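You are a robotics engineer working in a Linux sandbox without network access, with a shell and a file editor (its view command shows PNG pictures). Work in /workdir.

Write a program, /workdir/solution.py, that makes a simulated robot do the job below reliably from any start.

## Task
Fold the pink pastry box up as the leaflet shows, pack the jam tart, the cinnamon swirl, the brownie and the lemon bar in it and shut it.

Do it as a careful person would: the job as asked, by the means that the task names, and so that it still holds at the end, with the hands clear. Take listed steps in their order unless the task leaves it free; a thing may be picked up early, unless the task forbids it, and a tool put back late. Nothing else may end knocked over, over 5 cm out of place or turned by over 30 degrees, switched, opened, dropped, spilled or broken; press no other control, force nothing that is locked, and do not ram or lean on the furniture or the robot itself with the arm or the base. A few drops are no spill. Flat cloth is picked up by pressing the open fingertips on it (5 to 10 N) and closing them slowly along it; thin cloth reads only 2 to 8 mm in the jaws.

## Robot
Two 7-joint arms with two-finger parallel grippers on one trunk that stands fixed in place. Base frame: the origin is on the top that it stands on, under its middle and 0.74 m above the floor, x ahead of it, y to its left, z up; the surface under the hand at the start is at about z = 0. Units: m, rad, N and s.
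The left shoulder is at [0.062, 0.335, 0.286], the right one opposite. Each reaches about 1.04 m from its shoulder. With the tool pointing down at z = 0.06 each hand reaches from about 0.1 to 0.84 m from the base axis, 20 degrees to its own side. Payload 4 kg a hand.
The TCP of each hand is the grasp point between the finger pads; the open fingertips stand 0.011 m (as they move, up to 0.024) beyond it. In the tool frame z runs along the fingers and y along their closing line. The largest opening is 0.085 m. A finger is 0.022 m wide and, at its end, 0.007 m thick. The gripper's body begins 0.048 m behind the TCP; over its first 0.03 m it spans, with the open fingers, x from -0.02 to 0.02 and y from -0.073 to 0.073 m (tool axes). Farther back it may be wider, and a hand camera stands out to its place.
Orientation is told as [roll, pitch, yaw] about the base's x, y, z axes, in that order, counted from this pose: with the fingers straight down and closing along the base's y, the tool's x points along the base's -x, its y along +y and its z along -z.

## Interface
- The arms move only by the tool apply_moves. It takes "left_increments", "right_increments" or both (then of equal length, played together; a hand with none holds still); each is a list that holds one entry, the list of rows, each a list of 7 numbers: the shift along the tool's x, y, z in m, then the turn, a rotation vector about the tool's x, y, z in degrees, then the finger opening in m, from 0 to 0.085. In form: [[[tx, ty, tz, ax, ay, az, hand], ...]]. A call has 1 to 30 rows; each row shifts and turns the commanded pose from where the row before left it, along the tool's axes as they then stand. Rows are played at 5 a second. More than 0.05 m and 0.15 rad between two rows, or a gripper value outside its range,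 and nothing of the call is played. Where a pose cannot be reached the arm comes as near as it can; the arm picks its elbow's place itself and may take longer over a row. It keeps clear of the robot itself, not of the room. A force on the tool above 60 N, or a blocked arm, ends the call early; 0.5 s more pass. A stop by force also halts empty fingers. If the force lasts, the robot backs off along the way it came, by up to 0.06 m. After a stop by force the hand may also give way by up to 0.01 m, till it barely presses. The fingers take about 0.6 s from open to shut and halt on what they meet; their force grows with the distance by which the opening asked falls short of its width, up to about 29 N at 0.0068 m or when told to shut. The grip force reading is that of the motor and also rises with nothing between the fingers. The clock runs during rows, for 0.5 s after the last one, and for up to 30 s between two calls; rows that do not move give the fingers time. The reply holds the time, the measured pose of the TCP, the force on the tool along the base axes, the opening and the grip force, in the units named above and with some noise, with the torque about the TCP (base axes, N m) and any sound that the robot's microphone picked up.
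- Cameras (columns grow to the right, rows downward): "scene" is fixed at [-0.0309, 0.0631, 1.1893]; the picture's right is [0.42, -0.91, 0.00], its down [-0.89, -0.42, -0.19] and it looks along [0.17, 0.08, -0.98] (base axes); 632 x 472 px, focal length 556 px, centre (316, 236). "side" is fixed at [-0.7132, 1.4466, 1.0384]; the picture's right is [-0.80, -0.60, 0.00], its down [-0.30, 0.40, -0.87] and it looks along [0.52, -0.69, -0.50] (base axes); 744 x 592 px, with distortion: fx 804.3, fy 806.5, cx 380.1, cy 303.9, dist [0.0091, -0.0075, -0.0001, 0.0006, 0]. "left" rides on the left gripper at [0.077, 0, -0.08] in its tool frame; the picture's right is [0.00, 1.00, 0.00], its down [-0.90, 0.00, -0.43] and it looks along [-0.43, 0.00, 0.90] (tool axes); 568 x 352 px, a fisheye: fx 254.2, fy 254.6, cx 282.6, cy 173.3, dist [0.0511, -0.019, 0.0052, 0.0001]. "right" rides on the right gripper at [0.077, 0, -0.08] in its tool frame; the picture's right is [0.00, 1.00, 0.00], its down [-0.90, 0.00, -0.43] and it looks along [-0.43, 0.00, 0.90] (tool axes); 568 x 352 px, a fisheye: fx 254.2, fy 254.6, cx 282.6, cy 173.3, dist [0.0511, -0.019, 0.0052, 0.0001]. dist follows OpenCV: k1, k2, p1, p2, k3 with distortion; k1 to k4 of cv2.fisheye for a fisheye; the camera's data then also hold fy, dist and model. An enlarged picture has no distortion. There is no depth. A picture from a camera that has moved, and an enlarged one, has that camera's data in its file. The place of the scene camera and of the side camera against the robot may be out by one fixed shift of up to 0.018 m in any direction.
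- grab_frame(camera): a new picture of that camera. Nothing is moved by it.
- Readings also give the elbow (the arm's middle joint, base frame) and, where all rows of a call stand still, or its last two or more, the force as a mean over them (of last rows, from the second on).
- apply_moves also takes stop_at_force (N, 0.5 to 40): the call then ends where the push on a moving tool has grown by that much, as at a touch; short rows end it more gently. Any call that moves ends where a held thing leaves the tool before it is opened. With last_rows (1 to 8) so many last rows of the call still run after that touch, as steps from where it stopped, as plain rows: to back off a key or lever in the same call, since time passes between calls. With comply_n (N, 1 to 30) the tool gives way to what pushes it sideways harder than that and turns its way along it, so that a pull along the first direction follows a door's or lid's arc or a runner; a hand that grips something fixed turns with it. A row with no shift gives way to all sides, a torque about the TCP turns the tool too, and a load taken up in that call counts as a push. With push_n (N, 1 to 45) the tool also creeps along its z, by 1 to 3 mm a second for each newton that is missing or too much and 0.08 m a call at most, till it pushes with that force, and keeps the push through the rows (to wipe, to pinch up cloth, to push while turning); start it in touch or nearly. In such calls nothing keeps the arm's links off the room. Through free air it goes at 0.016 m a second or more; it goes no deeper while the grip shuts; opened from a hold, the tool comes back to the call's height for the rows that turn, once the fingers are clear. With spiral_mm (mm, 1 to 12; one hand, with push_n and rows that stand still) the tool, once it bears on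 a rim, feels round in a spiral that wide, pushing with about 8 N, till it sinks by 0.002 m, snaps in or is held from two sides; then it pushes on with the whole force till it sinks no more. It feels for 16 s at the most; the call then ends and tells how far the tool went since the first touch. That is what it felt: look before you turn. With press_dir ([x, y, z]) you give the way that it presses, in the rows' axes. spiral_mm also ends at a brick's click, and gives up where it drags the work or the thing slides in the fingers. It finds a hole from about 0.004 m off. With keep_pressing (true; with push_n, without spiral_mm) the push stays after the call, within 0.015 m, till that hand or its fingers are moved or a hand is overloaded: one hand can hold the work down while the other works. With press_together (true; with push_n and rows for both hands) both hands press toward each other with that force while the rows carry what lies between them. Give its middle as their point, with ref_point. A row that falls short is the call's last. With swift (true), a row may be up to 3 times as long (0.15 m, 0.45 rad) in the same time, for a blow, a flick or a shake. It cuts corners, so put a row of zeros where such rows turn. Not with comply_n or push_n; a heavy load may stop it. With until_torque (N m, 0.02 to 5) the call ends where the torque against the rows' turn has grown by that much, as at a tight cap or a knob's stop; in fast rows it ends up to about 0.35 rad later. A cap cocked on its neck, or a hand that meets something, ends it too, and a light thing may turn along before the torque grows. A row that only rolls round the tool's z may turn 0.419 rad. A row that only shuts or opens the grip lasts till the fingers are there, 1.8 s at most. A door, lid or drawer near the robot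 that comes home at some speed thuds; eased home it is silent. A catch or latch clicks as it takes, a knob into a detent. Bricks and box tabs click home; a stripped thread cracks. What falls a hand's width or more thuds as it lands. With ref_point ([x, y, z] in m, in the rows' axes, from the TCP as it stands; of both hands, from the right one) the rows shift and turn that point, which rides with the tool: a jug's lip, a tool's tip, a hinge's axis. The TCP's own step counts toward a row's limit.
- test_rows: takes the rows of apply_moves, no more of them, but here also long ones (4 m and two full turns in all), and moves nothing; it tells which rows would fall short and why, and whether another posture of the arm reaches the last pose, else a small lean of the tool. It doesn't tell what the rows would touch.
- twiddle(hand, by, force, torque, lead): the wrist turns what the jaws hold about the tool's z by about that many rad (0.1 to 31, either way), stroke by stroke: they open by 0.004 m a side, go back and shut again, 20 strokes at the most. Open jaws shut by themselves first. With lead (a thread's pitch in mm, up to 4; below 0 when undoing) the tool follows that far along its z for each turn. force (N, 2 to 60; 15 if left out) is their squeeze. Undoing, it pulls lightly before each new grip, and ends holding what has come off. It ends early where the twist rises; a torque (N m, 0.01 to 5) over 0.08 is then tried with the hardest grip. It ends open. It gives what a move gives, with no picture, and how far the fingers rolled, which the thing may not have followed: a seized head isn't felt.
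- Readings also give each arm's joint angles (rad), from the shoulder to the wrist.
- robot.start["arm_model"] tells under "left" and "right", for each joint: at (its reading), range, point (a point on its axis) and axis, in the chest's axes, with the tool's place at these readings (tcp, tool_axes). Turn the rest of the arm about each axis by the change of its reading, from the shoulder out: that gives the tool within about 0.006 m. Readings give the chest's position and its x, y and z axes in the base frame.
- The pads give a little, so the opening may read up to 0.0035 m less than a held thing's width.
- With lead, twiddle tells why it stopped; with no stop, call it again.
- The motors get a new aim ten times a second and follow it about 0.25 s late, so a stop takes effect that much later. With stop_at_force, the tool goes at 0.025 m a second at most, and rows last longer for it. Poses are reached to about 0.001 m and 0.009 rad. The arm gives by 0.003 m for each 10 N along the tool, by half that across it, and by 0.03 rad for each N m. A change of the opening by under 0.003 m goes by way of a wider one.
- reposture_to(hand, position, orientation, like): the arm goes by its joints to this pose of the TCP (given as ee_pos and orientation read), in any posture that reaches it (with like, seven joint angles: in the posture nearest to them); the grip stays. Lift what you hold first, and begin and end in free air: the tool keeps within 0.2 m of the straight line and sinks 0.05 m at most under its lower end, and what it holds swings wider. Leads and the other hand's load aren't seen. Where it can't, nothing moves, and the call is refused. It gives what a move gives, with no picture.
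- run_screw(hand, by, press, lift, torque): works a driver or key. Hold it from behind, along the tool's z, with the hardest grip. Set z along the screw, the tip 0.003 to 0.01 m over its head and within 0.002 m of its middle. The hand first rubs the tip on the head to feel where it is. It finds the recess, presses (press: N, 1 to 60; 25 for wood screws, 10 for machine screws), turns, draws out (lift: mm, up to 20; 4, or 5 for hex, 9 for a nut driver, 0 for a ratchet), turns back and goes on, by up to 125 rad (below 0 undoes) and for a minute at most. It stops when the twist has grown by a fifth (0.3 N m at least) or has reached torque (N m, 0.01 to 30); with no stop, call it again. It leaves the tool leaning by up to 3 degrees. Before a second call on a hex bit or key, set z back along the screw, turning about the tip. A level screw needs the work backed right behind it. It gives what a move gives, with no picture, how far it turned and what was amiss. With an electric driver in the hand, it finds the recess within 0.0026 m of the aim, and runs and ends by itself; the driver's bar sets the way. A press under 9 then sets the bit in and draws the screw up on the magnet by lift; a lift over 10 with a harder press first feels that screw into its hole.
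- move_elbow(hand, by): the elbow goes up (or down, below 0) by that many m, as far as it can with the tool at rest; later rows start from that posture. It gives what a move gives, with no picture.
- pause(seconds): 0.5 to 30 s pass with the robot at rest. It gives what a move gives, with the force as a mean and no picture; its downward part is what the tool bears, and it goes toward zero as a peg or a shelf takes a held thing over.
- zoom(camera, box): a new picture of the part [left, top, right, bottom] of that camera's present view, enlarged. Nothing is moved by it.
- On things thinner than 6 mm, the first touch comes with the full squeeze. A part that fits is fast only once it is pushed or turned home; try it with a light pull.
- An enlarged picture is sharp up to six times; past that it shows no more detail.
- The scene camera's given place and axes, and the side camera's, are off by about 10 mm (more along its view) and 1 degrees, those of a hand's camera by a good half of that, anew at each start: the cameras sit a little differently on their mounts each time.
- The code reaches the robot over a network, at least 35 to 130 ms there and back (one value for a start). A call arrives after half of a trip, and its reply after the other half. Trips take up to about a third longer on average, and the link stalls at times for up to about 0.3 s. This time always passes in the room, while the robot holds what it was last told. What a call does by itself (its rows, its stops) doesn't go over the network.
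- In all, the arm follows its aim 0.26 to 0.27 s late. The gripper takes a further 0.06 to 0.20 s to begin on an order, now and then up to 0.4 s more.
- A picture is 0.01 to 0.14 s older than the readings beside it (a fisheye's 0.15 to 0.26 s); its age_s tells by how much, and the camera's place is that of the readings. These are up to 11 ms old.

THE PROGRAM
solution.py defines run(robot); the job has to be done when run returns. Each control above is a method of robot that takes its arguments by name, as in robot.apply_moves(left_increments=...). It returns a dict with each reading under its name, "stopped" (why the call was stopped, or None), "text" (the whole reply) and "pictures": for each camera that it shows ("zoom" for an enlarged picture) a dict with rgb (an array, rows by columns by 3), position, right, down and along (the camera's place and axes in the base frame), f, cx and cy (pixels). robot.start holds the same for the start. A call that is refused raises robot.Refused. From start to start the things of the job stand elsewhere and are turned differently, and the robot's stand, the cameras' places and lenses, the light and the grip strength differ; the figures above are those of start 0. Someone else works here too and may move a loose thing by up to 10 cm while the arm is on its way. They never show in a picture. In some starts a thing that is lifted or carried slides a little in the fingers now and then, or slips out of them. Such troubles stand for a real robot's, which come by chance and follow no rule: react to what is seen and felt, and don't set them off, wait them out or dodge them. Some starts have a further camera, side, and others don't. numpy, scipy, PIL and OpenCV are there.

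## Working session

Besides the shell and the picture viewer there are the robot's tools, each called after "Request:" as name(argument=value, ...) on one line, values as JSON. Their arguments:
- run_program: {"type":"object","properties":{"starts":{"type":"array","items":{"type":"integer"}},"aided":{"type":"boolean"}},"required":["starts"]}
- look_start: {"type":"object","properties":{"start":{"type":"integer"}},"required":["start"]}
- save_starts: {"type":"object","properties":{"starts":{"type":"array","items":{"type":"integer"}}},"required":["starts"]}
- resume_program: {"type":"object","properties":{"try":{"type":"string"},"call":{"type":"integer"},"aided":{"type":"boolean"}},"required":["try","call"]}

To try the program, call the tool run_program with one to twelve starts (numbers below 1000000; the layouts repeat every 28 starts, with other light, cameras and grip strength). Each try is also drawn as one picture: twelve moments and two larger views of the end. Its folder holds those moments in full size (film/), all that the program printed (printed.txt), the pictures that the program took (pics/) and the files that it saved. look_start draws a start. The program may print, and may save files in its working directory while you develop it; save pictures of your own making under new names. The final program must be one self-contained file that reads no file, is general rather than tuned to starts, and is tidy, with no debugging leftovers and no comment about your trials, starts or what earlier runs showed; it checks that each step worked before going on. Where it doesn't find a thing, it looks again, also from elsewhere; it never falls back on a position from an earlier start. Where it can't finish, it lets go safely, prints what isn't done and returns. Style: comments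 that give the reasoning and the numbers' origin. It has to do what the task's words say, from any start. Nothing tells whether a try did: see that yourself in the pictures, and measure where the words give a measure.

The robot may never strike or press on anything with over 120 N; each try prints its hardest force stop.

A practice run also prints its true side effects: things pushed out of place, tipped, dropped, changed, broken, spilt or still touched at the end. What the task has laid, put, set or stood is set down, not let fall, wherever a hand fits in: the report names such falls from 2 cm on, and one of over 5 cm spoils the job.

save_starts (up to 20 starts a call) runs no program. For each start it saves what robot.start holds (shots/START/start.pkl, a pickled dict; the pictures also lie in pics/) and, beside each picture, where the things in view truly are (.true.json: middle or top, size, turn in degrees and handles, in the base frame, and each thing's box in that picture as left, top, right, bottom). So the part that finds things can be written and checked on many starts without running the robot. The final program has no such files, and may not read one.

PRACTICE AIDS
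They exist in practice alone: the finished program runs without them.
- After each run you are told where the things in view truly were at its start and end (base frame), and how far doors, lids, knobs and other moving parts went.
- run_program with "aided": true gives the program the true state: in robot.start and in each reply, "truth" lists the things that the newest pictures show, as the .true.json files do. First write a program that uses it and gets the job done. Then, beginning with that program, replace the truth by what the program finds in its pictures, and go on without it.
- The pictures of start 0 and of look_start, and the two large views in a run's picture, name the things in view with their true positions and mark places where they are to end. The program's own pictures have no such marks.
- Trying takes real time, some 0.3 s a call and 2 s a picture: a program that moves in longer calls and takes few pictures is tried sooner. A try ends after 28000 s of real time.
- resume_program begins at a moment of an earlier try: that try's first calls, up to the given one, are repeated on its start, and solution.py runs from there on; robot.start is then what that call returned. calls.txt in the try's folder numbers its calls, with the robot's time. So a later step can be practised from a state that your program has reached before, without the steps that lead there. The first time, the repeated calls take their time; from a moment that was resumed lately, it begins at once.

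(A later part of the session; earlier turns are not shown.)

```bash
cd /workdir && cat src/f_folds.py
```

```text
# ---------------------------------------------------------------------------- the folds

def peak_for(rest):
    """Card springs back: bent to an angle for some seconds, it rests at 0.65 of it less 8.5."""
    return (rest + 8.5) / 0.65


def holds_at(*spots):
    """Ways to stand a fingertip on one of the spots of the card."""
    return [fingertip((*spot, CARD + FINGER_HALF_WIDTH * abs(heading(lean)[1])), face, lean)[None]
            for spot in spots for lean in (0, 12, -12, 22, -22) for face in range(0, 360, 45)]


class Fold:
    """A job for two hands, told in the box frame. The holder's fingertip pins the box as one of
    holds has it, in line with the worker's push, or the blank would spin. Each of paths is one
    way for the worker. result has the angles to expect; the first is checked against least,
    by a camera above the spot vantage, from where the panel stands out against the table."""

    HOLD_FORCE = 15   # with friction of 0.4 to 0.5 on both faces, this bears the worker's 5 N twice over
    REHEARSED = 30    # so many poses of the path are tested beforehand, with the holder in place

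    def __init__(self, holds, paths, result, least, vantage):
        self.holds, self.paths, self.result, self.least, self.vantage = holds, paths, result, least, vantage
        self.panel = next(iter(result))
        # Pressing the lid to the table rears the tray up, by the back wall's angle.
        self.pins_lid = holds[0][0, Y] > PANELS["lid"][1][0][1]

    def options(self, job):
        """Both hands hover, the holder sinks, the worker sinks, works and rises, the holder rises.
        Holds are left out in which the hand would touch the worker or a wall that stands."""
        angles, height = job.box.angles, job.hover_height()
        walls = border_points((0, 0, 0), changed(angles, [INDEX["back wall"], INDEX["lid"]], 0))
        walls = walls[walls[:, 2] > 20]
        angles[INDEX[self.panel]] = max(angles[INDEX[self.panel]], 25)
        angles[INDEX["base"]] = self.pins_lid * angles[INDEX["back wall"]]
        for path in self.paths:
            first, last = changed(path[[0, -1]], Z, height)
            work, holds = np.array([first, first, *path, last, last]), []
            few = np.r_[0, 1, np.linspace(2, len(path) + 1, 7).round().astype(int), -2, -1]
            for hold in self.holds:
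                run = hold[np.minimum(np.arange(-2, len(work) - 2).clip(0), len(hold) - 1)]
                run[[0, -1], Z] = height
                balls = hand_balls(run)
                to_walls = (length(balls[1, :, None] - walls) - RADII[HAND, None]).min(initial=np.inf)
                gap = min(gap_between(balls, hand_balls(work)).min(), to_walls if len(hold) == 1 else np.inf)
                if gap > 0:
                    holds.append((5 * max(0, 10 - gap) + 8 * max(0, abs(hold[0, LEAN]) - 12), run[few]))
            for arm in job.arms:
                yield Option(arm, work[few], holds, angles, 0, (self, path))

    def outcomes(self, box):
        """What may come of a try, in steps from the result back to how the box is now."""
        return [{name: angle + share * (box.angle(name) - angle) for name, angle in self.result.items()}
                for share in np.linspace(0, 1, 6)]

    def done(self, job):
        return job.box.angle(self.panel) >= self.least

    def try_harder(self, box):
        """Called when the fold has fallen short of least."""


class PushUp(Fold):
    """Lift a flat panel's edge by friction, then push the panel up and over with the shut fingers."""

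    GUARD = 14   # a crease takes 5 N at the most

    def __init__(self, holds, hinge, out, radius, result, least, dwell=8):
        self.hinge, self.out, self.radius, self.dwell = np.array(hinge, float), out, radius, dwell
        super().__init__(holds, [], result, least, self.hinge - 70 * heading(out))
        self.plan(peak_for(result[self.panel]))

    def at(self, away, height):
        return front_edge((*(self.hinge + away * heading(self.out)), height), self.out + 180)

    def plan(self, peak):
        self.peak, r = min(peak, 165), self.radius
        arc = [self.at(*(0.74 * r * heading(a) + (0, CARD / 2) + CARD / 2 * heading(a - 90)))
               for a in np.linspace(50, self.peak, 9)]
        # A level push would jam on an edge that is lifted so little, so the finger rises with it.
        ramp_up = [self.at(a * r, b * r) for a, b in ((0.97, 0.06), (0.83, 0.28), (0.66, 0.45))]
        self.set_strokes([self.at(r + 7, 3), *ramp_up, *arc], [*arc[-2:2:-1], self.at(r + 7, 0.7 * r)])

    def set_strokes(self, *strokes):
        """The worker's path, in runs of poses; it dwells between them, for the crease to set."""
        path = np.vstack(strokes)
        self.paths, self.dwells = [path, flipped(path)], np.cumsum([len(stroke) for stroke in strokes[:-1]])

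    def try_harder(self, box):
        if box.angle(self.panel) > 0.7 * self.least:
            self.plan(self.peak + (self.result[self.panel] - box.angle(self.panel)) / 0.65)

    def lying(self, box):
        # From 20 degrees on, the finger's path meets the edge well above the finger's end.
        return box.angle(self.panel) < 20

    def lift_edge(self, job, worker, start):
        """Stand beside the edge, press on it with 5 N and take it along an arc to 55 degrees,
        from where it springs back to about 25."""
        out = np.append(heading(self.out + job.box.place[2]), 0)
        worker.touch_down(0)
        edge = job.in_base(self.at(self.radius, 0))
        for _ in range(3):
            beyond = (worker.pose - edge)[:3] @ out
            if not worker.feel(-out * (beyond + 9), 5):
                raise Trouble(f"the edge of the {self.panel} is not where it was seen")
            if (worker.pose - edge)[:3] @ out < 3:
                break
        worker.play([worker.pose] * 3, push=-5 * out)
        for first, last in ((0, 15), (15, 35), (35, 55)):
            # Rows of 1.6 mm let the push keep up. The first push is level, lest it lift off.
            job.swing(worker, out, self.radius, first, last, -5, 1.6, (first + last) / 2 if first else 0)
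        job.move(worker, [changed(start, Z, start[Z] + 0.8 * self.radius)], step=15, settle=True)

    def perform(self, job, holder, worker, path):
        job.descend(worker, path[0])
        if self.lying(job.box):
            self.lift_edge(job, worker, path[0])
            job.move(worker, path[:1], step=15)
        *strokes, retreat = np.split(path, self.dwells)
        for stroke in strokes:
            job.move(worker, stroke, step=8, guard=self.GUARD)
            job.link.wait(self.dwell)
        job.move(worker, retreat, step=15)


class RaiseFront(PushUp):
    """The front wall is three panels in a row, which all bend as their far edge is pushed up.
    The two creases of its top are only 5 mm apart, and whichever gives first takes nearly all of
    a fold. That must be the outer one, or the inner wall ends up too high for its slots. So the
    first stroke ends with the finger's flat end on the wall's top, which bends that crease alone.
    The second stands the wall itself up, so that the inner wall will clear the ears."""

    GUARD = 30

    def __init__(self):
        super().__init__(holds_at((0, 55)), (0, -124), -90, 55,
                         {"front wall": 50, "wall top": 52, "inner wall": 8}, 40)

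    def plan(self, peak):
        first = [(-186, 3), (-179, 3), (-172, 13), (-155, 31), (-135, 52), (-110, 66), (-85, 74), (-60, 78),
                 (-45, 74), (-46, 66), (-49, 60), (-48, 56.5)]
        second = [(-55, 78), (-140, 78), (-140, 22), (-112, 22), (-88, 34), (-67, 38)]
        self.peak = peak
        self.set_strokes(*([front_edge((0, v, z), 90) for v, z in way] for way in (first, second, [(-135, 38)])))

    def lying(self, box):
        return box.angle("front wall") + box.angle("wall top") < 15


class RollFront(Fold):
    """With open fingers, stand the front wall up, take the inner wall over the ears and down, and
    squeeze it home. A hard squeeze would hold its two tabs up by friction; light ones, each with
    a stroke downward, work them into their slots. A push on the wall's top then clicks them in."""

    # v of the inner and of the outer finger, and the height of their ends. The way in depends on
    # how the front stands: just raised, sprung back from an earlier try, or upright but loose.
    RAISED = [(-135, -195, 65), (-92, -152, 76), (-56, -116, 77), (-42, -108, 68), (-38, -104, 54), (-34, -98, 44)]
    SPRUNG = [(-46, -116, 33), (-26, -94, 42), (-12, -80, 48), (-2, -69, 49), (-34, -69, 47)]
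    OVER = [(-34, -70, 44), (-36, -69, 28), (-42, -69, 17)]
    SQUEEZE = [(-48, -68.5, 18), (-64, -68.5, 18), (-64, -68.5, 13), (-48, -68.5, 13)]

    def __init__(self):
        result = {"front wall": 90, "wall top": 88, "inner wall": 91, "right side": 89.5, "left side": 89.5,
                  "right front ear": 90, "left front ear": 90}
        super().__init__(holds_at((0, 55)), [], result, 80, (0, -20))
        self.clicked = False

    @staticmethod
    def straddle(way, face):
        return np.array([fingertip((0, (inner + outer) / 2, z), face, grip=inner - outer) for inner, outer, z in way])

    def options(self, job):
        bent = job.box.angle("wall top") + job.box.angle("inner wall")
        way = (self.RAISED + self.OVER if bent < 80 else self.SPRUNG + self.OVER if bent < 160 else [])
        self.paths = [self.straddle(way + self.SQUEEZE, face) for face in (0, 180)]
        return super().options(job)

    def perform(self, job, holder, worker, path):
        clicks, face = job.link.clicks, path[0, YAW]
        squeeze, top = self.straddle(self.SQUEEZE, face), fingertip((0, -64.5, WALL + 12), face)
        job.descend(worker, path[0])
        for pose in path[1:-len(squeeze)]:
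            job.move(worker, [pose], step=6, guard=25)
        for _ in range(3):
            for pose in [*squeeze] * 3:
                job.move(worker, [pose], step=2, settle=True)
            job.move(worker, [changed(top, GRIP, squeeze[0, GRIP])], settle=True)
            worker.set_jaws(0)
            worker.feel(-14 * UP, 3)
            worker.press(15)
            self.clicked = job.link.clicks > clicks
            if self.clicked:
                return
            if worker.tip()[2] < WALL - 2:
                break
            job.move(worker, [top, changed(top, GRIP, squeeze[0, GRIP])], settle=True)
            job.move(worker, squeeze[:1], step=5, guard=10)
        raise Trouble("the tabs have not clicked")

    def outcomes(self, box):
        sprung = ((89, 75, 105), (44, 30, 5), (48, 42, 28), (45, 52, 48), (50, 52, 65))
        return [self.result] + [{**dict.fromkeys(self.result, 85), **dict(zip(self.result, a))} for a in sprung]

    def done(self, job):
        if self.clicked:
            job.box.expect_angles(self.result, 0.7)   # locked, all of these are rigid
        return self.clicked


class FoldEar(Fold):
    """Sweep an ear round its upright crease. sign is +1 on the right, end +1 at the back. At the
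    front the side is not locked yet and would give way to a high push, so there the hand turns
    with the ear, leans back and touches with its very tip, low down. At the back the fingers
    reach in only so far that their joints pass over the ear, and may face any way."""

    def __init__(self, sign, end):
        self.sign, self.end = sign, end
        name = f"{'right' if sign > 0 else 'left'} {'back' if end > 0 else 'front'} ear"
        spots = [(-45, 50), (-25, 50)] if end < 0 else [(-45, 10), (-45, -12), (-22, -25)]
        super().__init__(holds_at(*np.multiply(spots, (sign, 1))), [], {name: 86}, 74, (35 * sign, 40 * end))
        # The sweep leaves the side leaning out by some 12 degrees, with the ear's tip raised into
        # the inner wall's way. Pushed upright once, it stays within 5 degrees.
        way = ((100, -95, 15), (108, -62, 30), (108, -45, 36), (81, -45, 36), (100, -45, 36))
        self.nudge = [front_edge((u * sign, v, z), -90 - 90 * sign, 12) for u, v, z in way]
        self.plan(peak_for(86))

    def at(self, angle, face, outside=0):
        sense = self.sign * self.end
        along = 90 * self.end + sense * angle
        push = along + 90 * sense
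        spot = (81 * self.sign, 64.5 * self.end) + 38 * heading(along) - (1 + outside) * heading(push)
        if face is None:
            return front_edge((*spot, 12), push, 12)
        girth = abs(heading(push - face)) @ (FINGER_HALF_WIDTH, 13)   # the shut fingers are 22 by 26
        return fingertip((*(spot - girth * heading(push)), 26), face)

    def plan(self, peak):
        self.peak, self.paths = min(peak, 155), []
        for face in [None] if self.end < 0 else range(0, 180, 45):
            sweep = [self.at(angle, face) for angle in np.linspace(0, self.peak, 21)]
            path = np.array([self.at(0, face, 22), *sweep, *sweep[-2:6:-1], *(self.nudge if self.end < 0 else [])])
            self.paths += [path, flipped(path)]

    def try_harder(self, box):
        if box.angle(self.panel) > 0.7 * self.least:
            self.plan(self.peak + 8)

    def perform(self, job, holder, worker, path):
        job.descend(worker, path[0])
        job.move(worker, path[1:22], step=6, guard=16)
        job.link.wait(8)
        job.move(worker, path[22:], step=12)


class RaiseBack(Fold):
    """Take the raised flap between the fingers and swing lid and back wall up as one, pulling
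    3 N outward so that the crease between them stays straight. That crease must stay stiff
    until the end, or the lid folds instead of lifting the wall. The lid is then laid back, for
    its wings are folded lying and the box is packed from above."""

    RADIUS = 181   # from the back crease to the flap's

    def __init__(self):
        arc = [(67, 44) + self.RADIUS * heading(a) for a in (30, 60, 90, 45, 0)]
        way = [(260, 24, 60), (256, 30, 40), (249, 42, 12), (248.5, 44, 0)] + [(v, z, 0) for v, z in arc]
        paths = [np.array([(0, v, z, face, 0, grip) for v, z, grip in way], float) for face in (0, 180)]
        super().__init__(holds_at((0, -30), (-25, -25), (25, -25)), paths,
                         {"back wall": 15, "flap": 38}, 0, (0, 130))
        self.swung = False

    def perform(self, job, holder, worker, path):
        job.descend(worker, path[0])
        job.move(worker, path[1:4], step=3)
        worker.set_jaws(0)
        if not 0.9 < worker.jaws() < 5:
            raise Trouble("the flap is not between the fingers")
        out = np.append(heading(90 + job.box.place[2]), 0)
        for first in range(0, 90, 15):
            job.swing(worker, out, self.RADIUS, first, first + 15, 3, 8, first + 7.5)
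        job.link.wait(3)
        self.swung = worker.jaws() > 0.9
        for first in range(90, 0, -15):
            job.swing(worker, out, self.RADIUS, first, first - 15, 3, 8, first - 7.5)
        worker.set_jaws(40)

    def done(self, job):
        return self.swung


class Shut(Fold):
    """The worker gets behind the lid and swings it up and over, while the holder stands on the
    front wall. The holder then bends the flap in past that wall, and the lid is pressed home.
    The flap, sprung outward, keeps it shut by rubbing on the wall."""

    HOLD_FORCE, REHEARSED = 12, 9
    # Angles of back wall and lid, how far below the lid's end the finger is, and its lean.
    RISE = [(16, 4, 38, 15), (24, 6, 32, 15), (35, 8, 26, 15), (48, 10, 22, 15), (62, 10, 24, 15),
            (76, 10, 30, 15), (88, 10, 37, 14)]

    def __init__(self):
        rise = [(67, 0) + WALL * heading(wall) + 127 * heading(wall + lid) - below * heading(90 - lean)
                for wall, lid, below, lean in self.RISE]
        self.rise = [front_edge((0, 268, 12), -90, 12), front_edge((0, 244, 12), -90, 15)]
        self.rise += [front_edge((0, *spot), -90, way[3]) for spot, way in zip(rise, self.RISE)]
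        path = np.array(self.rise + [self.on_lid(45, 90), self.on_lid(62, 50), self.on_lid(95, 60)])
        hold = np.array([self.at_front(-62, WALL + CARD)] * len(self.rise) + [self.at_front(-105, 66)])
        super().__init__([hold], [path], {"lid": 92, "back wall": 88, "flap": 87}, 85, (0, -40))

    @staticmethod
    def at_front(v, z):
        return front_edge((0, v, z), 90, 12)

    @staticmethod
    def on_lid(angle, radius):
        spot = (67, WALL + 1.5) + radius * heading(90 + angle) + CARD / 2 * heading(angle)
        return front_edge((0, *spot), -90, 14)

    def perform(self, job, holder, worker, path):
        job.descend(worker, path[0])
        job.move(worker, path[1:2], step=5)
        job.move(worker, self.rise[2:], step=8, guard=16)
        job.move(worker, [self.on_lid(a, 90) for a in (15, 30, 38)], step=4, guard=16)
        job.move(holder, [self.at_front(-64, 62), self.at_front(-105, 66)], settle=True)
        job.move(worker, [self.on_lid(*spot) for spot in ((45, 90), (52, 85), (58, 70), (62, 50))], step=4)
        job.move(holder, [self.at_front(*spot) for spot in ((-85, 66), (-75, 62), (-65, 59), (-57, 58))], step=3)
        job.move(worker, [self.on_lid(a, 50) for a in range(66, 83, 4)], step=2)
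        job.move(holder, [self.at_front(-75, 62), self.at_front(-105, 80)])
        job.move(worker, [self.on_lid(86, 60)], step=3)
        worker.play(worker.line([job.in_base(self.on_lid(95, 60))], 2), stop_at_force=8)
        job.link.wait(4)


def leaflet_steps():
    """The leaflet's steps 2 to 8, each a set of folds that may be done in any order."""
    def side(sign, name):
        result = {f"{name} side": 87, f"{name} front ear": -4, f"{name} back ear": -4}
        return PushUp(holds_at((-58 * sign, 0), (-42 * sign, 0)), (81 * sign, 0), 90 - 90 * sign, 54, result, 78)

    def wing(sign, name):
        return PushUp(holds_at((-55 * sign, 190), (-42 * sign, 190)), (77.6 * sign, 200), 90 - 90 * sign, 45.4, {f"{name} wing": 90}, 83)

    hands = ((1, "right"), (-1, "left"))
    # The flap is first bent just enough to serve as a handle. Later it is left short of square,
    # since its spring is what holds the lid shut.
    handle = PushUp(holds_at((0, 160)), (0, 248), 90, 46, {"flap": 45}, 30, dwell=3)
    flap = PushUp(holds_at((0, 140)), (0, 248), 90, 46, {"flap": 68}, 61)
    return [("put up the sides", [side(*hand) for hand in hands]),
            ("fold in the front ears", [FoldEar(sign, -1) for sign, _ in hands]),
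            ("raise the front wall", [RaiseFront()]),
            ("lock the inner wall", [RollFront()]),
            ("fold in the back ears", [FoldEar(sign, 1) for sign, _ in hands]),
            ("get hold of the lid", [handle]),
            ("raise the back wall", [RaiseBack()]),
            ("fold the lid's wings", [wing(*hand) for hand in hands]),
            ("fold the lid's flap", [flap])]
```

```bash
cd /workdir && cat src/b_view.py
```

```text
# ---------------------------------------------------------------------------- pictures

def ramp(value, low, high):
    return np.clip((value - low) / (high - low), 0, 1)


class View:
    """A picture with its camera and with maps of the colours that matter."""

    # The table's wood as log(red / green) and log(blue / green) under white light. It fills
    # much of every picture, so it serves as the grey card that takes out the colour cast.
    WOOD = np.array([0.235, -0.33])

    def __init__(self, picture, side, mount, laden=False):
        self.picture, self.side, self.mount, self.laden = picture, side, mount, laden
        logs = np.log(np.asarray(picture["rgb"], np.float32)[..., :3] + 4)
        red, blue = logs[..., 0] - logs[..., 1], logs[..., 2] - logs[..., 1]
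        light = logs.mean(-1)
        woody = (abs(red - self.WOOD[0]) < 0.15) & (abs(blue - self.WOOD[1]) < 0.17) & (light > 3.7)
        cast, self.level = np.zeros(2), 4.6
        if woody.mean() > 0.03:
            cast = np.array([np.median(red[woody]), np.median(blue[woody])]) - self.WOOD
            self.level = np.median(light[woody])
        self.red, self.blue = red - np.float32(cast[0]), blue - np.float32(cast[1])
        self.light = light - np.float32(self.level)
        # Hues of nearly black pixels are noise. The grippers are about as dark as a deep shadow.
        self.coloured, self.lit = ramp(self.light, -1.7, -1.4), ramp(self.light, -1.1, -0.8)
        # red + blue is about 0 for wood and greys, 0.2 for glaring and 0.45 for shaded pink.
        self.pink = (ramp(self.red + self.blue, 0.03, 0.4) * ramp(self.blue, -0.12, -0.02)
                     * ramp(self.red, 0.9, 0.75) * self.coloured)   # jam is redder
        self.wood = (ramp(self.red - self.blue, 0.3, 0.42) * ramp(self.red + self.blue, 0.16, 0.08)
                     * ramp(self.red, 0.08, 0.15) * ramp(self.blue, -0.62, -0.52) * self.coloured)
        self.slate = (ramp(self.red, 0.12, 0.06) * ramp(abs(self.blue), 0.25, 0.15)
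                      * ramp(self.light, 0.1, -0.1) * self.lit)

    def pastry_colours(self):
        """Maps of the pastries' colours. Crust has the hue of the wood, but a stronger one."""
        red, blue = self.red, self.blue
        lemon = ramp(-blue - 1.5 * red, 0.2, 0.45)
        jam = ramp(red + blue, 0.45, 0.65) * ramp(red, 0.6, 0.75)
        crust = ramp(red - blue, 0.64, 0.78) * ramp(blue, -0.25, -0.35) * (1 - lemon)
        chocolate = (ramp(red, 0.08, 0.16) * ramp(red, 0.6, 0.5) * ramp(red + blue, -0.05, 0.02)
                     * ramp(blue, -0.02, -0.08) * ramp(self.light, 0.1, -0.1))
        cake = np.max([lemon, jam, crust, chocolate], 0)
        # Glossy jam may glare in any shade from red to white, so it is told by what it is not.
        filling = 1 - np.max([lemon, crust, self.slate, self.wood], 0)
        return {"lemon": lemon, "crust": crust, "chocolate": chocolate, "filling": filling, "cake": cake}

    def pose(self, mount=None):
        """The camera's place and axes (rows), corrected by how it sits on its mount."""
        mount = self.mount if mount is None else mount
        axes = np.array([self.picture[key] for key in ("right", "down", "along")], float)
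        return 1000 * np.asarray(self.picture["position"]) + mount[:3] @ axes, rotation(mount[3:]) @ axes

    def pixel(self, points, mount=None):
        """Array column and row of base frame points; far outside for points out of view."""
        eye, axes = self.pose(mount)
        x, y, z = np.moveaxis((points - eye) @ axes.T, -1, 0)
        lens = self.picture
        off = np.hypot(x, y) + 1e-9
        angle = np.arctan2(off, z)
        k = np.append(lens.get("dist", []), np.zeros(5))
        if lens.get("model") == "fisheye":
            radius, seen = angle * np.polyval([k[3], k[2], k[1], k[0], 1], angle ** 2), angle < 1.08
        else:
            slope = np.tan(np.minimum(angle, 1))
            radius, seen = slope * np.polyval([k[4], k[1], k[0], 1], slope ** 2), angle < 0.8
        spot = np.stack([lens["cx"] - 0.5 + lens["f"] * radius * x / off,
                         lens["cy"] - 0.5 + lens.get("fy", lens["f"]) * radius * y / off], -1)
        return np.where(seen[..., None], spot, -1e3)

    def inside(self, spots, border=0):
        rows, columns = self.pink.shape
        return ((spots > border) & (spots < np.array([columns, rows]) - 1 - border)).all(-1)

    @staticmethod
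    def sample(image, spots):
        return ndimage.map_coordinates(image, [spots[..., 1], spots[..., 0]], order=1)


class Map:
    """A grid of square cells on a level plane; rows run along x and columns along y."""

    def __init__(self, low, high, cell):
        self.low, self.cell = np.array(low, float), cell
        axes = [np.arange(a, b, cell) for a, b in zip(low, high)]
        self.xy = np.stack(np.meshgrid(*axes, indexing="ij"), -1)

    def spots(self, view, height):
        return view.pixel(np.dstack([self.xy, np.full(self.xy.shape[:2], height)]))

    def drawn(self, polygons):
        image = np.zeros(self.xy.shape[:2], np.uint8)
        for corners in polygons:
            cells = (corners[:, :2] - self.low) / self.cell
            cv2.fillPoly(image, [np.round(16 * cells[:, ::-1]).astype(np.int32)], 1, shift=4)
        return image.astype(np.float32)

    def distances(self, taken):
        """How far each cell is from the border of the taken ones; below 0 inside."""
        return self.cell * (ndimage.distance_transform_edt(~taken) - ndimage.distance_transform_edt(taken))

    def match(self, polygons, yaws, bands):
        """Best place (x, y, yaw) of a shape, and its scores there. Each band (image, inner, outer)
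        scores the image's mean between those distances from the outline, which are negative inside."""
        half = self.cell * np.ceil((max(length(p[:, :2]).max() for p in polygons) + bands[-1][2]) / self.cell)
        stamp = Map((-half, -half), (half + self.cell / 2,) * 2, self.cell)
        best = (-np.inf,)
        for yaw in yaws:
            depth = stamp.distances(stamp.drawn([turned(p, yaw) for p in polygons]) > 0)
            masks = [(inner <= depth) & (depth <= outer) for _, inner, outer in bands]
            scores = np.array([cv2.filter2D(np.float32(band[0]), -1, mask / mask.sum(), borderType=cv2.BORDER_CONSTANT)
                               for band, mask in zip(bands, masks)])
            # Smoothing picks the middle where the best score is a plateau.
            total = ndimage.gaussian_filter(scores.sum(0), 2 / self.cell)
            at = np.unravel_index(total.argmax(), total.shape)
            if total[at] > best[0]:
                best = (total[at], np.append(self.xy[at], yaw), scores[:, at[0], at[1]])
        return best[1:]


class Tracker:
    """Kalman filter over the box's place, its fold angles and the two hand cameras' mounts.

    The card's cut edges show where pink ends: against the table, or at the grey corrugation
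    of the edge itself. Since the blank's size is known, a few pictures from different hand
    poses also tell how the cameras sit, which the brief gives only to some 6 mm and 0.6 deg.
    """

    PLACE, FOLDS = slice(0, 3), slice(3, 3 + len(NAMES))
    MOUNT = {"left": slice(FOLDS.stop, FOLDS.stop + 6), "right": slice(FOLDS.stop + 6, FOLDS.stop + 12)}

    def __init__(self):
        self.state = np.zeros(self.MOUNT["right"].stop)
        self.cover = np.diag(np.square([10, 10, 3] + [0.01] * len(NAMES) + [6, 6, 8, 0.7, 0.7, 0.7] * 2))
        self.loose = np.zeros(len(self.state), bool)

    @property
    def place(self):
        return self.state[self.PLACE].copy()

    @property
    def angles(self):
        return self.state[self.FOLDS].copy()

    def angle(self, name):
        return self.angles[INDEX[name]]

    def spread(self, name):
        """The standard deviation of a fold's angle."""
        return np.sqrt(self.cover.diagonal()[self.FOLDS][INDEX[name]])

    def mount(self, side):
        """A live window on the state, so that pictures taken earlier profit as it improves."""
        return self.state[self.MOUNT[side]]

    def _reset(self, index, value, spread):
        self.state[index] = value
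        self.cover[index, :] = self.cover[:, index] = 0
        self.cover[index, index] = spread ** 2

    def expect_place(self, place, spread):
        """The box has been handled, which may also have bent the folds that are not locked."""
        for index, sigma in enumerate((spread, spread, spread / 2)):
            self._reset(index, place[index], sigma)
        self.cover += np.diag(2.5 ** 2 * self.loose)

    def expect_angles(self, angles, spread):
        for name, angle in angles.items():
            self._reset(self.FOLDS.start + INDEX[name], angle, spread)
            self.loose[self.FOLDS.start + INDEX[name]] = spread > 1

    def _spots(self, view, state, chosen, face):
        spins, shifts = panel_frames(state[self.PLACE], state[self.FOLDS])
        owner = OWNER[chosen]
        points = np.einsum("nij,nj->ni", spins[owner], BORDER[chosen] + face[:, None] * UP)
        return view.pixel(points + shifts[owner], state[self.MOUNT[view.side]])

    def _edges(self, view, state):
        """The border samples that should show as an end of pink: their numbers, the face of the
        card that is turned to the camera, their pixels and outward normals in the picture."""
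        mount = state[self.MOUNT[view.side]]
        frames = panel_frames(state[self.PLACE], state[self.FOLDS])
        spins, eye = frames[0][OWNER], view.pose(mount)[0]
        points, outward, tangent = (np.einsum("nij,nj->ni", spins, v) for v in (BORDER, OUTWARD, TANGENT))
        points += frames[1][OWNER]
        face = np.sign(((eye - points) * spins[:, :, 2]).sum(1)) * CARD / 2
        points += face[:, None] * spins[:, :, 2]
        rays = points - eye
        across = np.cross(rays, tangent)
        across *= (np.sign((across * outward).sum(1)) / (length(across) + 1e-9))[:, None]
        # About 3 pixels to either side, the model must show card within, and nothing nearer.
        aside = across * length(rays)[:, None] * 3 / view.picture["f"]
        within, beyond = (first_hit(frames, eye, rays + s * aside) for s in (-1, 1))
        clear = first_hit(frames, eye, rays) > 1 - 4 / length(rays)
        spots = view.pixel(points, mount)
        # Against other card, only a cut edge that is turned to the camera shows.
        flutes = CUT & ((outward * rays).sum(1) < -0.5 * length(rays)) & (beyond > 1 + 6 / length(rays))
        good = clear & (within > 0.92) & np.isfinite(within) & (flutes | np.isinf(beyond)) & view.inside(spots, 6)
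        normals = view.pixel(points + aside / 3, mount) - spots
        chosen = np.flatnonzero(good)
        return chosen, face[chosen], spots[chosen], (normals / (length(normals)[:, None] + 1e-9))[chosen]

    @staticmethod
    def _falls(view, spots, normals, reach):
        """Offset and strength of the clearest fall in pinkness near each spot."""
        steps = np.arange(-reach - 1.5, reach + 1.51, 0.5)
        lines = spots[:, None] + steps[:, None] * normals[:, None]
        sideways = normals[:, None, ::-1] * [1, -1]
        profile = sum(view.sample(view.pink, lines + s * sideways) for s in (-1.5, 0, 1.5)) / 3
        fall = profile[:, :-4] - profile[:, 4:]
        steps = steps[2:-2]
        peak = (fall * (1 - 0.3 * abs(steps) / reach))[:, 1:-1].argmax(1) + 1
        before, top, after = (fall[np.arange(len(fall)), peak + k] for k in (-1, 0, 1))
        shift = np.clip((after - before) / (2 * np.maximum(2 * top - before - after, 1e-3)), -1, 1)
        # A hand in front of the card also ends the pink, but neither table nor card comes after.
        beyond = spots + (steps[peak] + 4)[:, None] * normals
        return steps[peak] + 0.5 * shift, top * (view.sample(view.wood + view.pink, beyond) > 0.35)

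    def _fit(self, view, reaches):
        """Take in one picture, unless it shows too few of the expected edges. Returns how many
        it shows, less half of those that it should show and does not."""
        state, prior = self.state.copy(), np.linalg.inv(self.cover)
        for reach in reaches:
            chosen, face, spots, normals = self._edges(view, state)
            if len(chosen) < 30:
                return 0
            offset, strength = self._falls(view, spots, normals, reach)
            # Samples that crowd on the same few pixels share one vote.
            vote = 1 / ramp(length(spots - spots[:, None]), 5, 0).sum(1)
            slopes = np.zeros((len(chosen), len(state) + 1))
            for index in np.r_[:self.FOLDS.stop, self.MOUNT[view.side]]:
                if self.cover[index, index] > 1e-3:
                    moved = state.copy()
                    moved[index] += 0.05
                    slopes[:, index] = ((self._spots(view, moved, chosen, face) - spots) * normals).sum(1) / 0.05
            slopes[abs(slopes) > 100] = 0
            slopes[:, -1] = 1   # blur moves all edges outward alike, by a fraction of a pixel
            step = np.zeros(len(state) + 1)
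            for scale in (reach / 2, reach / 3, max(reach / 5, 0.6)):
                miss = offset - slopes @ step
                # Neighbouring samples err together, so each counts as if good to 1.5 pixels.
                weight = vote * ramp(strength, 0.12, 0.3) / (1 + (miss / scale) ** 2) ** 2 / 1.5 ** 2
                known = slopes.T @ (weight[:, None] * slopes) + np.diag(np.append(0 * state, 4))
                known[:-1, :-1] += prior
                pull = slopes.T @ (weight * offset) + np.append(prior @ (self.state - state), 0)
                step = np.linalg.solve(known, pull)
            state += step[:-1]
        shown = (strength > 0.18) & (abs(offset - slopes @ step) < 1.3)
        unhidden = np.min([view.sample(view.wood + view.pink, spots + s * normals) for s in (-4, 4)], 0) > 0.35
        found, missing = vote[shown].sum(), vote[~shown & unhidden].sum()
        if found < max(12, 0.7 * missing):
            return 0
        self.state[:] = state
        self.cover = np.linalg.inv(known)[:-1, :-1]
        return found - missing / 2

    def _silhouette(self, view):
        """The panels' corners, cast on the table along the camera's rays."""
        eye = view.pose()[0]
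        corners = [piece.corners @ spin.T + shift
                   for piece, spin, shift in zip(PIECES, *panel_frames(self.place, self.angles))]
        return [eye + (c - eye) * eye[2] / np.maximum(eye[2] - c[:, 2:], 20) for c in corners]

    def _belied(self, view):
        """The area, in square cm, in which a picture contradicts the estimate: card that juts out
        of its silhouette, or table within. Pastries can pass for wood, in the box or in the hand.
        Only steep rays count, for flat ones magnify, and meet the pink drawings on the leaflet."""
        grid, panels, eye = Map(self.place[:2] - 400, self.place[:2] + 400, 2.5), self._silhouette(view), view.pose()[0]
        spots, card = grid.spots(view, 0), grid.drawn(panels) > 0
        plain = (view.sample(view.lit, spots) > 0.9) & (length(grid.xy - eye[:2]) < 1.2 * eye[2])
        pink = plain & (view.sample(view.pink, spots) > 0.4)
        jutting = ndimage.binary_propagation(card, mask=pink | card) & ~ndimage.binary_dilation(card, iterations=2)
        bare = plain & (view.sample(view.wood, spots) > 0.6) & ndimage.binary_erosion(card, iterations=2)
        bare &= ~ndimage.binary_dilation(grid.drawn(panels[:1]), iterations=8) & (not view.laden)
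        return ndimage.binary_opening(jutting | bare).sum() * grid.cell ** 2 / 100

    def _seek(self, views, grid, yaws):
        """Put the estimate where the silhouette matches best; several views need a flat blank."""
        pink = wood = 0
        for view in views:
            spots = grid.spots(view, 0)
            pink, wood = pink + view.sample(view.pink, spots), wood + view.sample(view.wood, spots)
        evidence = (pink - wood) / (pink + wood + 0.3)
        # The silhouette changes a little with the place, hence the second round.
        for _ in range(2):
            panels = [local(corners, self.place) for corners in self._silhouette(views[0])]
            self.expect_place(grid.match(panels, yaws, [(evidence, -np.inf, 0), (-evidence, 0, 25)])[0], 8)
            yaws = self.place[2] + np.arange(-6, 7, 2)

    def explain(self, views, guesses=({},), search=None):
        """Fit each guess at the fold angles to the pictures, and go on with the one that accounts
        for most edges; the first wins a tie. With search = (grid, yaws), the box is sought there.
        If every guess is belied by more than a thumb's area, nothing is changed."""
        before = best = copy.deepcopy(self)
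        top_score = 0
        for rank, angles in enumerate(guesses):
            self._become(before)
            self.expect_angles(angles, 6)
            if search:
                self._seek(views, *search)
            edges = sum(self._fit(view, (9, 6, 4, 2.5, 2) if search else (7, 4, 2.5, 2)) for view in views)
            belied = np.median([self._belied(view) for view in views if view.pose()[0][2] > 170] or [0])
            score = edges - 2 * belied - 4 * (rank > 0)
            if belied < 12 and score > top_score:
                top_score, best = score, copy.deepcopy(self)
        self._become(best)
        return best is not before

    def _become(self, other):
        self.state[:], self.cover, self.loose = other.state, other.cover.copy(), other.loose.copy()
```

```bash
cd /workdir && cat src/d_arm.py; sed -n 1,205p src/a_geo.py
```

```text
# ---------------------------------------------------------------------------- the arms

# A hand's pose is six numbers: the TCP; the way it faces, which is away from its camera; how
# far it leans back, toward the camera; and the opening of its fingers.
X, Y, Z, YAW, LEAN, GRIP = range(6)
FINGER_HALF_WIDTH = 11.0
UPPER_ARM, FOREARM, WRIST_TO_TCP = 421.0, 314.0, 310.0   # from the robot's arm model

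# The hand as balls, from its outline in pictures: x, y and z in the tool frame, the radius, and
# how far y grows with the opening.
HAND_BALLS = np.array(
    [(0, side * y, z, radius, side * share) for side in (1, -1) for y, z, radius, share in
     ((2, 11, 13, 0.5), (16, -21, 16, 0.35), (30, -41, 18, 0.3), (44, -63, 19, 0.14), (26, -85, 22, 0))]
    + [(x, y, z, radius, 0) for x, y, z, radius in
       ((-32, 0, -102, 25), (77, 0, -99, 24), (50, 22, -151, 31), (50, -22, -151, 31), (0, 0, -130, 41),
        (0, 0, -170, 41), (0, 0, -210, 42), (0, 0, -250, 46), (0, 0, -WRIST_TO_TCP, 58))])
HAND = slice(0, len(HAND_BALLS))
LINKS = slice(len(HAND_BALLS), None)
ELBOW = len(HAND_BALLS) + 2
RADII = np.concatenate([HAND_BALLS[:, 3], [52, 52, 62, 58, 58, 58]])


def overhang(grip):
    """How far the fingertips stand beyond the TCP: they swing on an arc, from 24 shut to 11."""
    return 24 - 53 * (1 - np.sqrt(1 - (np.maximum(grip / 2 - 5, 0) / 57) ** 2))


def tool_axes(poses):
    """The tool's x, y and z as the columns of a matrix."""
    (c, s), (upright, tilt) = (np.moveaxis(heading(poses[..., k]), -1, 0) for k in (YAW, LEAN))
    rows = [(-c * upright, -s, c * tilt), (-s * upright, c, s * tilt), (-tilt, 0 * c, -upright)]
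    return np.stack([np.stack(row, -1) for row in rows], -2)


def fingertip(point, face, lean=0, grip=0, ahead=0):
    """The pose that has the fingers' end at point, or a spot so far ahead of its middle."""
    pose = np.array([*point, face, lean, grip], float)
    pose[:3] -= tool_axes(pose) @ (-ahead, 0, overhang(grip))
    return pose


def front_edge(point, face, lean=0):
    return fingertip(point, face, lean, ahead=FINGER_HALF_WIDTH)


def changed(poses, index, value):
    poses = np.array(poses, float)
    poses[..., index] = value
    return poses


def in_base(poses, place):
    """Poses told in the box frame, for a box that stands at place."""
    out = placed(poses, place)
    out[..., YAW] += np.asarray(place)[..., 2]
    return out


def flipped(poses):
    """The same fingers in the same place, with the camera on their other side."""
    return np.asarray(poses) * [1, 1, 1, 1, -1, 1] + [0, 0, 0, 180, 0, 0]


def hand_balls(poses):
    centres = HAND_BALLS[:, :3] + (poses[..., GRIP, None] * HAND_BALLS[:, 4])[..., None] * [0, 1, 0]
    return poses[..., None, :3] + centres @ np.swapaxes(tool_axes(poses), -1, -2)


def gap_between(balls, others, part=slice(None)):
    """The least gap between a part of one arm and the other; the links may be left out of both."""
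    radii = RADII[:balls.shape[-2]]
    apart = length(balls[..., part, None, :] - others[..., None, :, :])
    return (apart - radii[part, None] - radii).min((-2, -1))


class Link:
    """The robot, with its latest readings and a count of the clicks that it has heard."""

    def __init__(self, robot):
        self.robot, self.readings, self.clicks = robot, robot.start, 0

    def call(self, control, **arguments):
        try:
            reply = getattr(self.robot, control)(**arguments)
        except self.robot.Refused as refusal:
            raise Trouble(f"{control} was refused: {refusal}") from refusal
        if "left_ee_pos" in reply:
            self.readings = reply
        self.clicks += str(reply.get("heard", "")).count("click")
        return reply

    def wait(self, seconds):
        self.call("pause", seconds=seconds)


class Arm:
    """One arm. Its yaw is kept unwrapped, because the last joint cannot go all the way round."""

    def __init__(self, link, side):
        self.link, self.side, self.shoulder = link, side, SHOULDERS[side]
        self.pose = np.append(1000 * self.read("ee_pos"), [0, 0, min(85, 1000 * self.read("gripper_width"))])
        roll = np.degrees(self.read("joint angles")[6]) * (1 if side == "right" else -1)
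        self.pose[YAW] = bearing(self.pose[:3] - self.shoulder) + 180 + roll
        self.took = None   # while it holds a pastry, the pose in which it took it
        self.sync()

    def read(self, key):
        return np.array(self.link.readings[f"{self.side}_{key}"], float)

    def sync(self):
        """Take the measured pose for the commanded one. Rows are relative, so the two drift
        apart through stops and pushes; in free air and at rest this makes rows exact again."""
        angles = self.read("orientation")
        self.axes = Rotation.from_euler("xyz", angles).as_matrix() * [-1, 1, -1]
        yaw = self.pose[YAW] + wrap(np.degrees(angles[2]) - self.pose[YAW])
        self.pose = np.array([*1000 * self.read("ee_pos"), yaw, -np.degrees(angles[1]), self.pose[GRIP]])

    def tip(self, ahead=0):
        """Where the fingers' end is, as measured."""
        return 1000 * self.read("ee_pos") + self.axes @ (-ahead, 0, overhang(self.pose[GRIP]))

    def jaws(self):
        return 1000 * float(self.read("gripper_width"))

    # -- the arm's shape and limits

    def to_wrist(self, poses):
        return poses[..., :3] - WRIST_TO_TCP * tool_axes(poses)[..., 2] - self.shoulder

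    def roll(self, poses):
        """The yaw counted from the arm's own direction; the last joint spans 5 to 355 of it."""
        return poses[..., YAW] - bearing(self.to_wrist(poses))

    def wound(self, poses):
        """A run of poses, turned by as many full turns as bring its first into the joint's range."""
        poses = np.array(poses, float)
        poses[..., YAW] -= 360 * np.floor(self.roll(poses[..., :1, :]) / 360)
        return poses

    def balls(self, poses, elbow=None):
        """Centres of the balls that cover hand and arm; the elbow as high as it goes, if not given."""
        hand = hand_balls(poses)
        wrist = hand[..., -1, :]
        if elbow is None:
            span = length(wrist - self.shoulder)[..., None]
            way = (wrist - self.shoulder) / span
            along = np.minimum((span ** 2 + UPPER_ARM ** 2 - FOREARM ** 2) / (2 * span), UPPER_ARM)
            upward = UP - way * way[..., 2:]
            upward /= length(upward)[..., None]
            elbow = self.shoulder + along * way + np.sqrt(UPPER_ARM ** 2 - along ** 2) * upward
        links = [wrist + t * (elbow - wrist) for t in (0.35, 0.67, 1)]
        links += [elbow + t * (self.shoulder - elbow) for t in (0.22, 0.44, 0.66)]
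        return np.concatenate([hand, np.stack(links, -2)], -2)

    def present_balls(self):
        return self.balls(self.pose, 1000 * self.read("elbow"))

    def slack(self, poses, room, over_slate=False):
        """What is left, in mm or degrees, of reach, of roll and of the gap to the room. The
        elbow's stops keep the wrist 245 to 735 from the shoulder. The robot steers its links
        round its own body, so for that only the hand is tested."""
        span, roll, balls = length(self.to_wrist(poses)), self.roll(poses), self.balls(poses)
        gaps = [(gap - RADII)[..., slice(None) if kind in ("wall", "clutter") else HAND].min(-1)
                for kind, gap in room.gaps(balls) if not (over_slate and kind == "slate")]
        return np.stack([np.minimum(span - 252, 722 - span), np.minimum(roll - 15, 345 - roll),
                         np.min(gaps, 0) - 5], -1)

    # -- moving

    def rows(self, poses):
        rows, place, axes = [], self.pose[:3], self.axes
        for pose, after in zip(poses, tool_axes(np.array(poses))):
            turn = np.degrees(Rotation.from_matrix(axes.T @ after).as_rotvec())
            rows.append([*((pose[:3] - place) @ axes / 1000).tolist(), *turn.tolist(), float(pose[GRIP]) / 1000])
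            place, axes = pose[:3], after
        return {f"{self.side}_increments": [rows]}

    def rehearse(self, poses):
        """Ask the robot, which knows its joints and its body better than the balls here do."""
        if "every row is in reach" not in self.link.call("test_rows", **self.rows(poses))["text"]:
            raise OutOfReach(f"the {self.side} arm would fall short")

    def line(self, poses, step):
        """Rows' worth of poses along straight lines through poses, each turned the short way."""
        path = [self.pose]
        for pose in poses:
            start, move = path[-1], pose - path[-1]
            move[YAW] = wrap(move[YAW])
            count = int(np.ceil(max(length(move[:3]) / step, length(move[3:5]) / 7.5, 1e-6)))
            path += [start + move * k / count for k in range(1, count + 1)]
        return path[1:]

    def play(self, path, push=None, **options):
        """Play one pose a row, pushing with the force vector push. False if a force stopped it."""
        while path:
            part, path = path[:30], path[30:]
            if push is not None:
                options.update(push_n=float(length(push)), press_dir=(push @ self.axes / length(push)).tolist())
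            reply = self.link.call("apply_moves", **self.rows(part), **options)
            self.pose, self.axes = np.array(part[-1]), tool_axes(part[-1])
            short, stop = "out of reach" in reply["text"], reply["stopped"]
            if short or stop or push is not None:
                self.pose[YAW] = part[len(part) // 2][YAW]
                self.sync()
            if short:
                raise OutOfReach(f"the {self.side} arm fell short")
            emptied = re.search(r"row (\d+).*left the tool", stop or "")
            if emptied and self.took is not None:
                self.took = None
                raise Trouble(f"the pastry has slipped out of the {self.side} hand")
            if emptied:
                # The robot also says so when both fingertips come off card that they only touched.
                path = self.line([part[max(int(emptied[1]), 1) - 1]], 48) + part[int(emptied[1]):] + path
            elif stop:
                return False
        return True

    def go(self, *poses, step=48, guard=None, settle=False):
        """Move through poses. With guard, a push of so many newtons is taken for a mishap."""
        path = self.line(poses, step)
        path += path[-1:] * (2 if settle else 0)
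        if not self.play(path, **({"stop_at_force": guard} if guard else {})):
            raise Trouble(f"the {self.side} hand met something")
        if settle:
            self.sync()

    def feel(self, shift, force):
        """Creep along shift, at 10 mm a second; True if the hand was stopped by force."""
        return not self.play(self.line([self.pose + np.append(shift, [0, 0, 0])], 2), stop_at_force=force)

    def touch_down(self, height):
        """Land the fingertip on a surface at about that height. So light a threshold is now and
        then tripped by noise; a real obstacle trips it again in the same place."""
        for _ in range(5):
            self.feel(UP * (height - 4 - self.tip()[2]), 3)
            lowest = min(self.tip(side * FINGER_HALF_WIDTH)[2] for side in (-1, 1))
            if lowest < height + 1:
                return
        if lowest > height + 3:
            raise Trouble(f"the {self.side} hand landed on something")

    def press(self, force, keep=False):
        if not self.play([self.pose] * 6, push=-force * UP, **({"keep_pressing": True} if keep else {})):
            raise Trouble(f"the {self.side} hand was overloaded")

    def set_jaws(self, grip):
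        self.play([changed(self.pose, GRIP, grip)])

    def straighten(self, roomy):
        """The plans count on a high elbow, but the robot lets it drift sideways until a joint meets
        its end. With the upper arm upright, the first and third joints also get wound against each
        other. Only a move by the joints undoes that, and it needs room, as it may swing the hand."""
        if self.balls(self.pose)[ELBOW, Z] - 1000 * self.read("elbow")[Z] > 12:
            self.link.call("move_elbow", hand=self.side, by=0.4)
        if roomy and abs(np.degrees(self.read("joint angles")[2])) > 20:
            sense = 1 if self.side == "right" else -1
            like = [sense * bearing(self.to_wrist(self.pose)), 10, 0, 100, 0, 70, sense * (self.roll(self.pose) - 180)]
            with contextlib.suppress(Trouble):
                self.link.call("reposture_to", hand=self.side, position=self.read("ee_pos").tolist(),
                               orientation=self.read("orientation").tolist(), like=np.radians(like).tolist())
        self.sync()

    def rise(self, height):
        """Go straight up."""
        self.go(changed(self.pose, Z, max(height, self.pose[Z])), settle=True)
"""Fold the pink pastry box as its leaflet shows, pack four pastries and shut it.

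Lengths are in mm and angles in degrees, except where the robot's interface is called.

The box frame has its origin under the middle of the base panel, u to the right and v toward
the lid. Every fold is written in that frame, for a holder hand, which pins the box to the
table, and a worker hand. A planner finds a place on the table where both hands can do the
fold, and the box is slid there first. The hand cameras measure the box before and after
every fold.
"""
import collections
import contextlib
import copy
import itertools
import re

import cv2
import numpy as np
from scipy import ndimage
from scipy.sparse import coo_matrix
from scipy.sparse.csgraph import dijkstra
from scipy.spatial.transform import Rotation


class Trouble(Exception):
    """Something went other than planned; the step in hand may be tried again."""


class OutOfReach(Trouble):
    """An arm cannot do it from here; the box has to stand elsewhere."""


class GiveUp(Exception):
    """The job cannot be finished."""


# ---------------------------------------------------------------------------- geometry

UP = np.array([0.0, 0.0, 1.0])


def rotation(vector):
    """Matrices for rotation vectors given in degrees; any leading dimensions."""
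    vector = np.asarray(vector, float)
    flat = Rotation.from_rotvec(np.radians(vector.reshape(-1, 3))).as_matrix()
    return flat.reshape(vector.shape + (3,))


def heading(angle):
    """Unit vectors in the plane."""
    angle = np.radians(angle)
    return np.stack([np.cos(angle), np.sin(angle)], -1)


def bearing(vector):
    vector = np.asarray(vector)
    return np.degrees(np.arctan2(vector[..., 1], vector[..., 0]))


def wrap(angle):
    return (angle + 180) % 360 - 180


def length(vector):
    return np.linalg.norm(vector, axis=-1)


def turned(points, angle):
    """Points (x, y, ...) turned about the vertical; further columns are kept."""
    points = np.asarray(points, float)
    c, s = np.cos(np.radians(angle)), np.sin(np.radians(angle))
    x, y = points[..., 0], points[..., 1]
    out = np.empty(np.broadcast(x, c).shape + points.shape[-1:])
    out[...] = points
    out[..., 0], out[..., 1] = c * x - s * y, s * x + c * y
    return out


def placed(points, place):
    """Points of a frame that stands at place = (x, y, yaw), told in the base frame."""
    place = np.asarray(place, float)
    out = turned(points, place[..., 2])
    out[..., :2] += place[..., :2]
    return out


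def local(points, place):
    """The inverse of placed, for one place."""
    out = np.array(points, float)
    out[..., :2] -= place[:2]
    return turned(out, -place[2])


def rectangle(width, depth):
    return np.array([[-1, -1], [1, -1], [1, 1], [-1, 1]]) * [width / 2, depth / 2]


def along_outline(corners, spacing):
    """Evenly spaced points on the sides of a polygon, with the number of each one's side."""
    points, sides = [], []
    for side, (a, b) in enumerate(zip(corners, np.roll(corners, -1, 0))):
        count = max(1, int(length(b - a) / spacing))
        points.append(a + np.outer((np.arange(count) + 0.5) / count, b - a))
        sides += [side] * count
    return np.vstack(points), np.array(sides)


# ---------------------------------------------------------------------------- the box

CARD = 1.7
WALL = 54.0


def mirrored(corners):
    return [(-u, v) for u, v in corners]


def symmetric(right_half):
    """A panel from the corners of its right half; its first side is the crease."""
    return mirrored(right_half[:1]) + right_half + mirrored(right_half[:0:-1])


# The die cut, measured in rectified close-ups of the flat blank: name -> (the panel that it
# hangs on, its corners). Each outline begins with the crease. An angle of 0 is flat, 90 is
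# the leaflet's finished fold. Parents come before their children. The base's own angle is its
# tilt about the back crease, for the tray rears up when the lid is pressed to the table.
SIDE = [(81, -64.5), (81, 64.5), (135, 64.5), (135, -64.5)]
BACK_EAR = [(83, 64.5), (135, 64.5), (135, 102), (125, 122.5), (83, 122.5)]
FRONT_EAR = [(u, -v) for u, v in BACK_EAR]
WING = [(77.6, 126), (77.6, 243), (123, 225), (123, 177), (117, 155), (101, 135)]
PANELS = {
    "base": (None, symmetric([(81, 67), (81, -67)])),
    "right side": ("base", SIDE),
    "left side": ("base", mirrored(SIDE)),
    "right front ear": ("right side", FRONT_EAR),
    "left front ear": ("left side", mirrored(FRONT_EAR)),
    "front wall": ("base", symmetric([(81, -67), (81, -121)])),
    "wall top": ("front wall", symmetric([(79, -121), (79, -126)])),
    "inner wall": ("wall top", symmetric([(79, -126), (77.5, -179.5)])),
    "right back ear": ("right side", BACK_EAR),
    "left back ear": ("left side", mirrored(BACK_EAR)),
    "back wall": ("base", symmetric([(81, 67), (81, 121)])),
    "lid": ("back wall", symmetric([(77.6, 121), (77.6, 248)])),
    "right wing": ("lid", WING),
    "left wing": ("lid", mirrored(WING)),
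    "flap": ("lid", symmetric([(75, 248), (61, 294)])),
}
NAMES = list(PANELS)
INDEX = {name: i for i, name in enumerate(NAMES)}


class Panel:
    """One flat piece of the blank, with sample points along its border."""

    def __init__(self, name):
        parent, corners = PANELS[name]
        self.parent = INDEX.get(parent)
        self.corners = np.array([(u, v, CARD / 2) for u, v in corners])
        middle = self.corners.mean(0)
        sides = np.roll(self.corners, -1, 0) - self.corners
        sides /= length(sides)[:, None]
        normals = np.cross(sides, UP)
        self.normals = normals * np.sign(((self.corners - middle) * normals).sum(1))[:, None]
        # The axis is signed so that a positive angle lifts the panel off the table.
        self.axis = np.cross(UP, self.normals[0])
        self.border, side = along_outline(self.corners, 6)
        self.outward, self.tangent = self.normals[side], sides[side]
        self.cut = side > 0

    def covers(self, points, inset):
        return (((points[..., None, :] - self.corners) * self.normals).sum(-1) < -inset).all(-1)


PIECES = [Panel(name) for name in NAMES]
for piece, other in itertools.permutations(PIECES, 2):
    piece.cut &= ~other.covers(piece.border + 0.5 * piece.outward, 0)
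OWNER = np.concatenate([np.full(len(p.border), i) for i, p in enumerate(PIECES)])
BORDER, OUTWARD, TANGENT, CUT = (np.concatenate([getattr(p, key) for p in PIECES])
                                 for key in ("border", "outward", "tangent", "cut"))


def panel_frames(place, angles):
    """Rotation and shift that take each panel from the flat pattern to where it is."""
    turns = rotation([p.axis * a for p, a in zip(PIECES, angles)])
    table, frames = (rotation(UP * place[2]), np.array([place[0], place[1], 0.0])), []
    for piece, turn in zip(PIECES, turns):
        spin, shift = table if piece.parent is None else frames[piece.parent]
        frames.append((spin @ turn, shift + spin @ (piece.corners[0] - turn @ piece.corners[0])))
    return tuple(np.array(part) for part in zip(*frames))


def border_points(place, angles):
    spins, shifts = panel_frames(place, angles)
    return np.einsum("nij,nj->ni", spins[OWNER], BORDER) + shifts[OWNER]


def first_hit(frames, eye, rays):
    """How far along each ray from eye the card is met, in ray lengths; inf where it is not."""
    nearest = np.full(len(rays), np.inf)
    for piece, spin, shift in zip(PIECES, *frames):
        start, way = (eye - shift) @ spin, rays @ spin
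        reach = (CARD / 2 - start[2]) / np.where(abs(way[:, 2]) < 1e-9, 1e-9, way[:, 2])
        hit = (reach > 0) & piece.covers(start + reach[:, None] * way, -0.3)
        nearest[hit] = np.minimum(nearest, reach)[hit]
    return nearest
```

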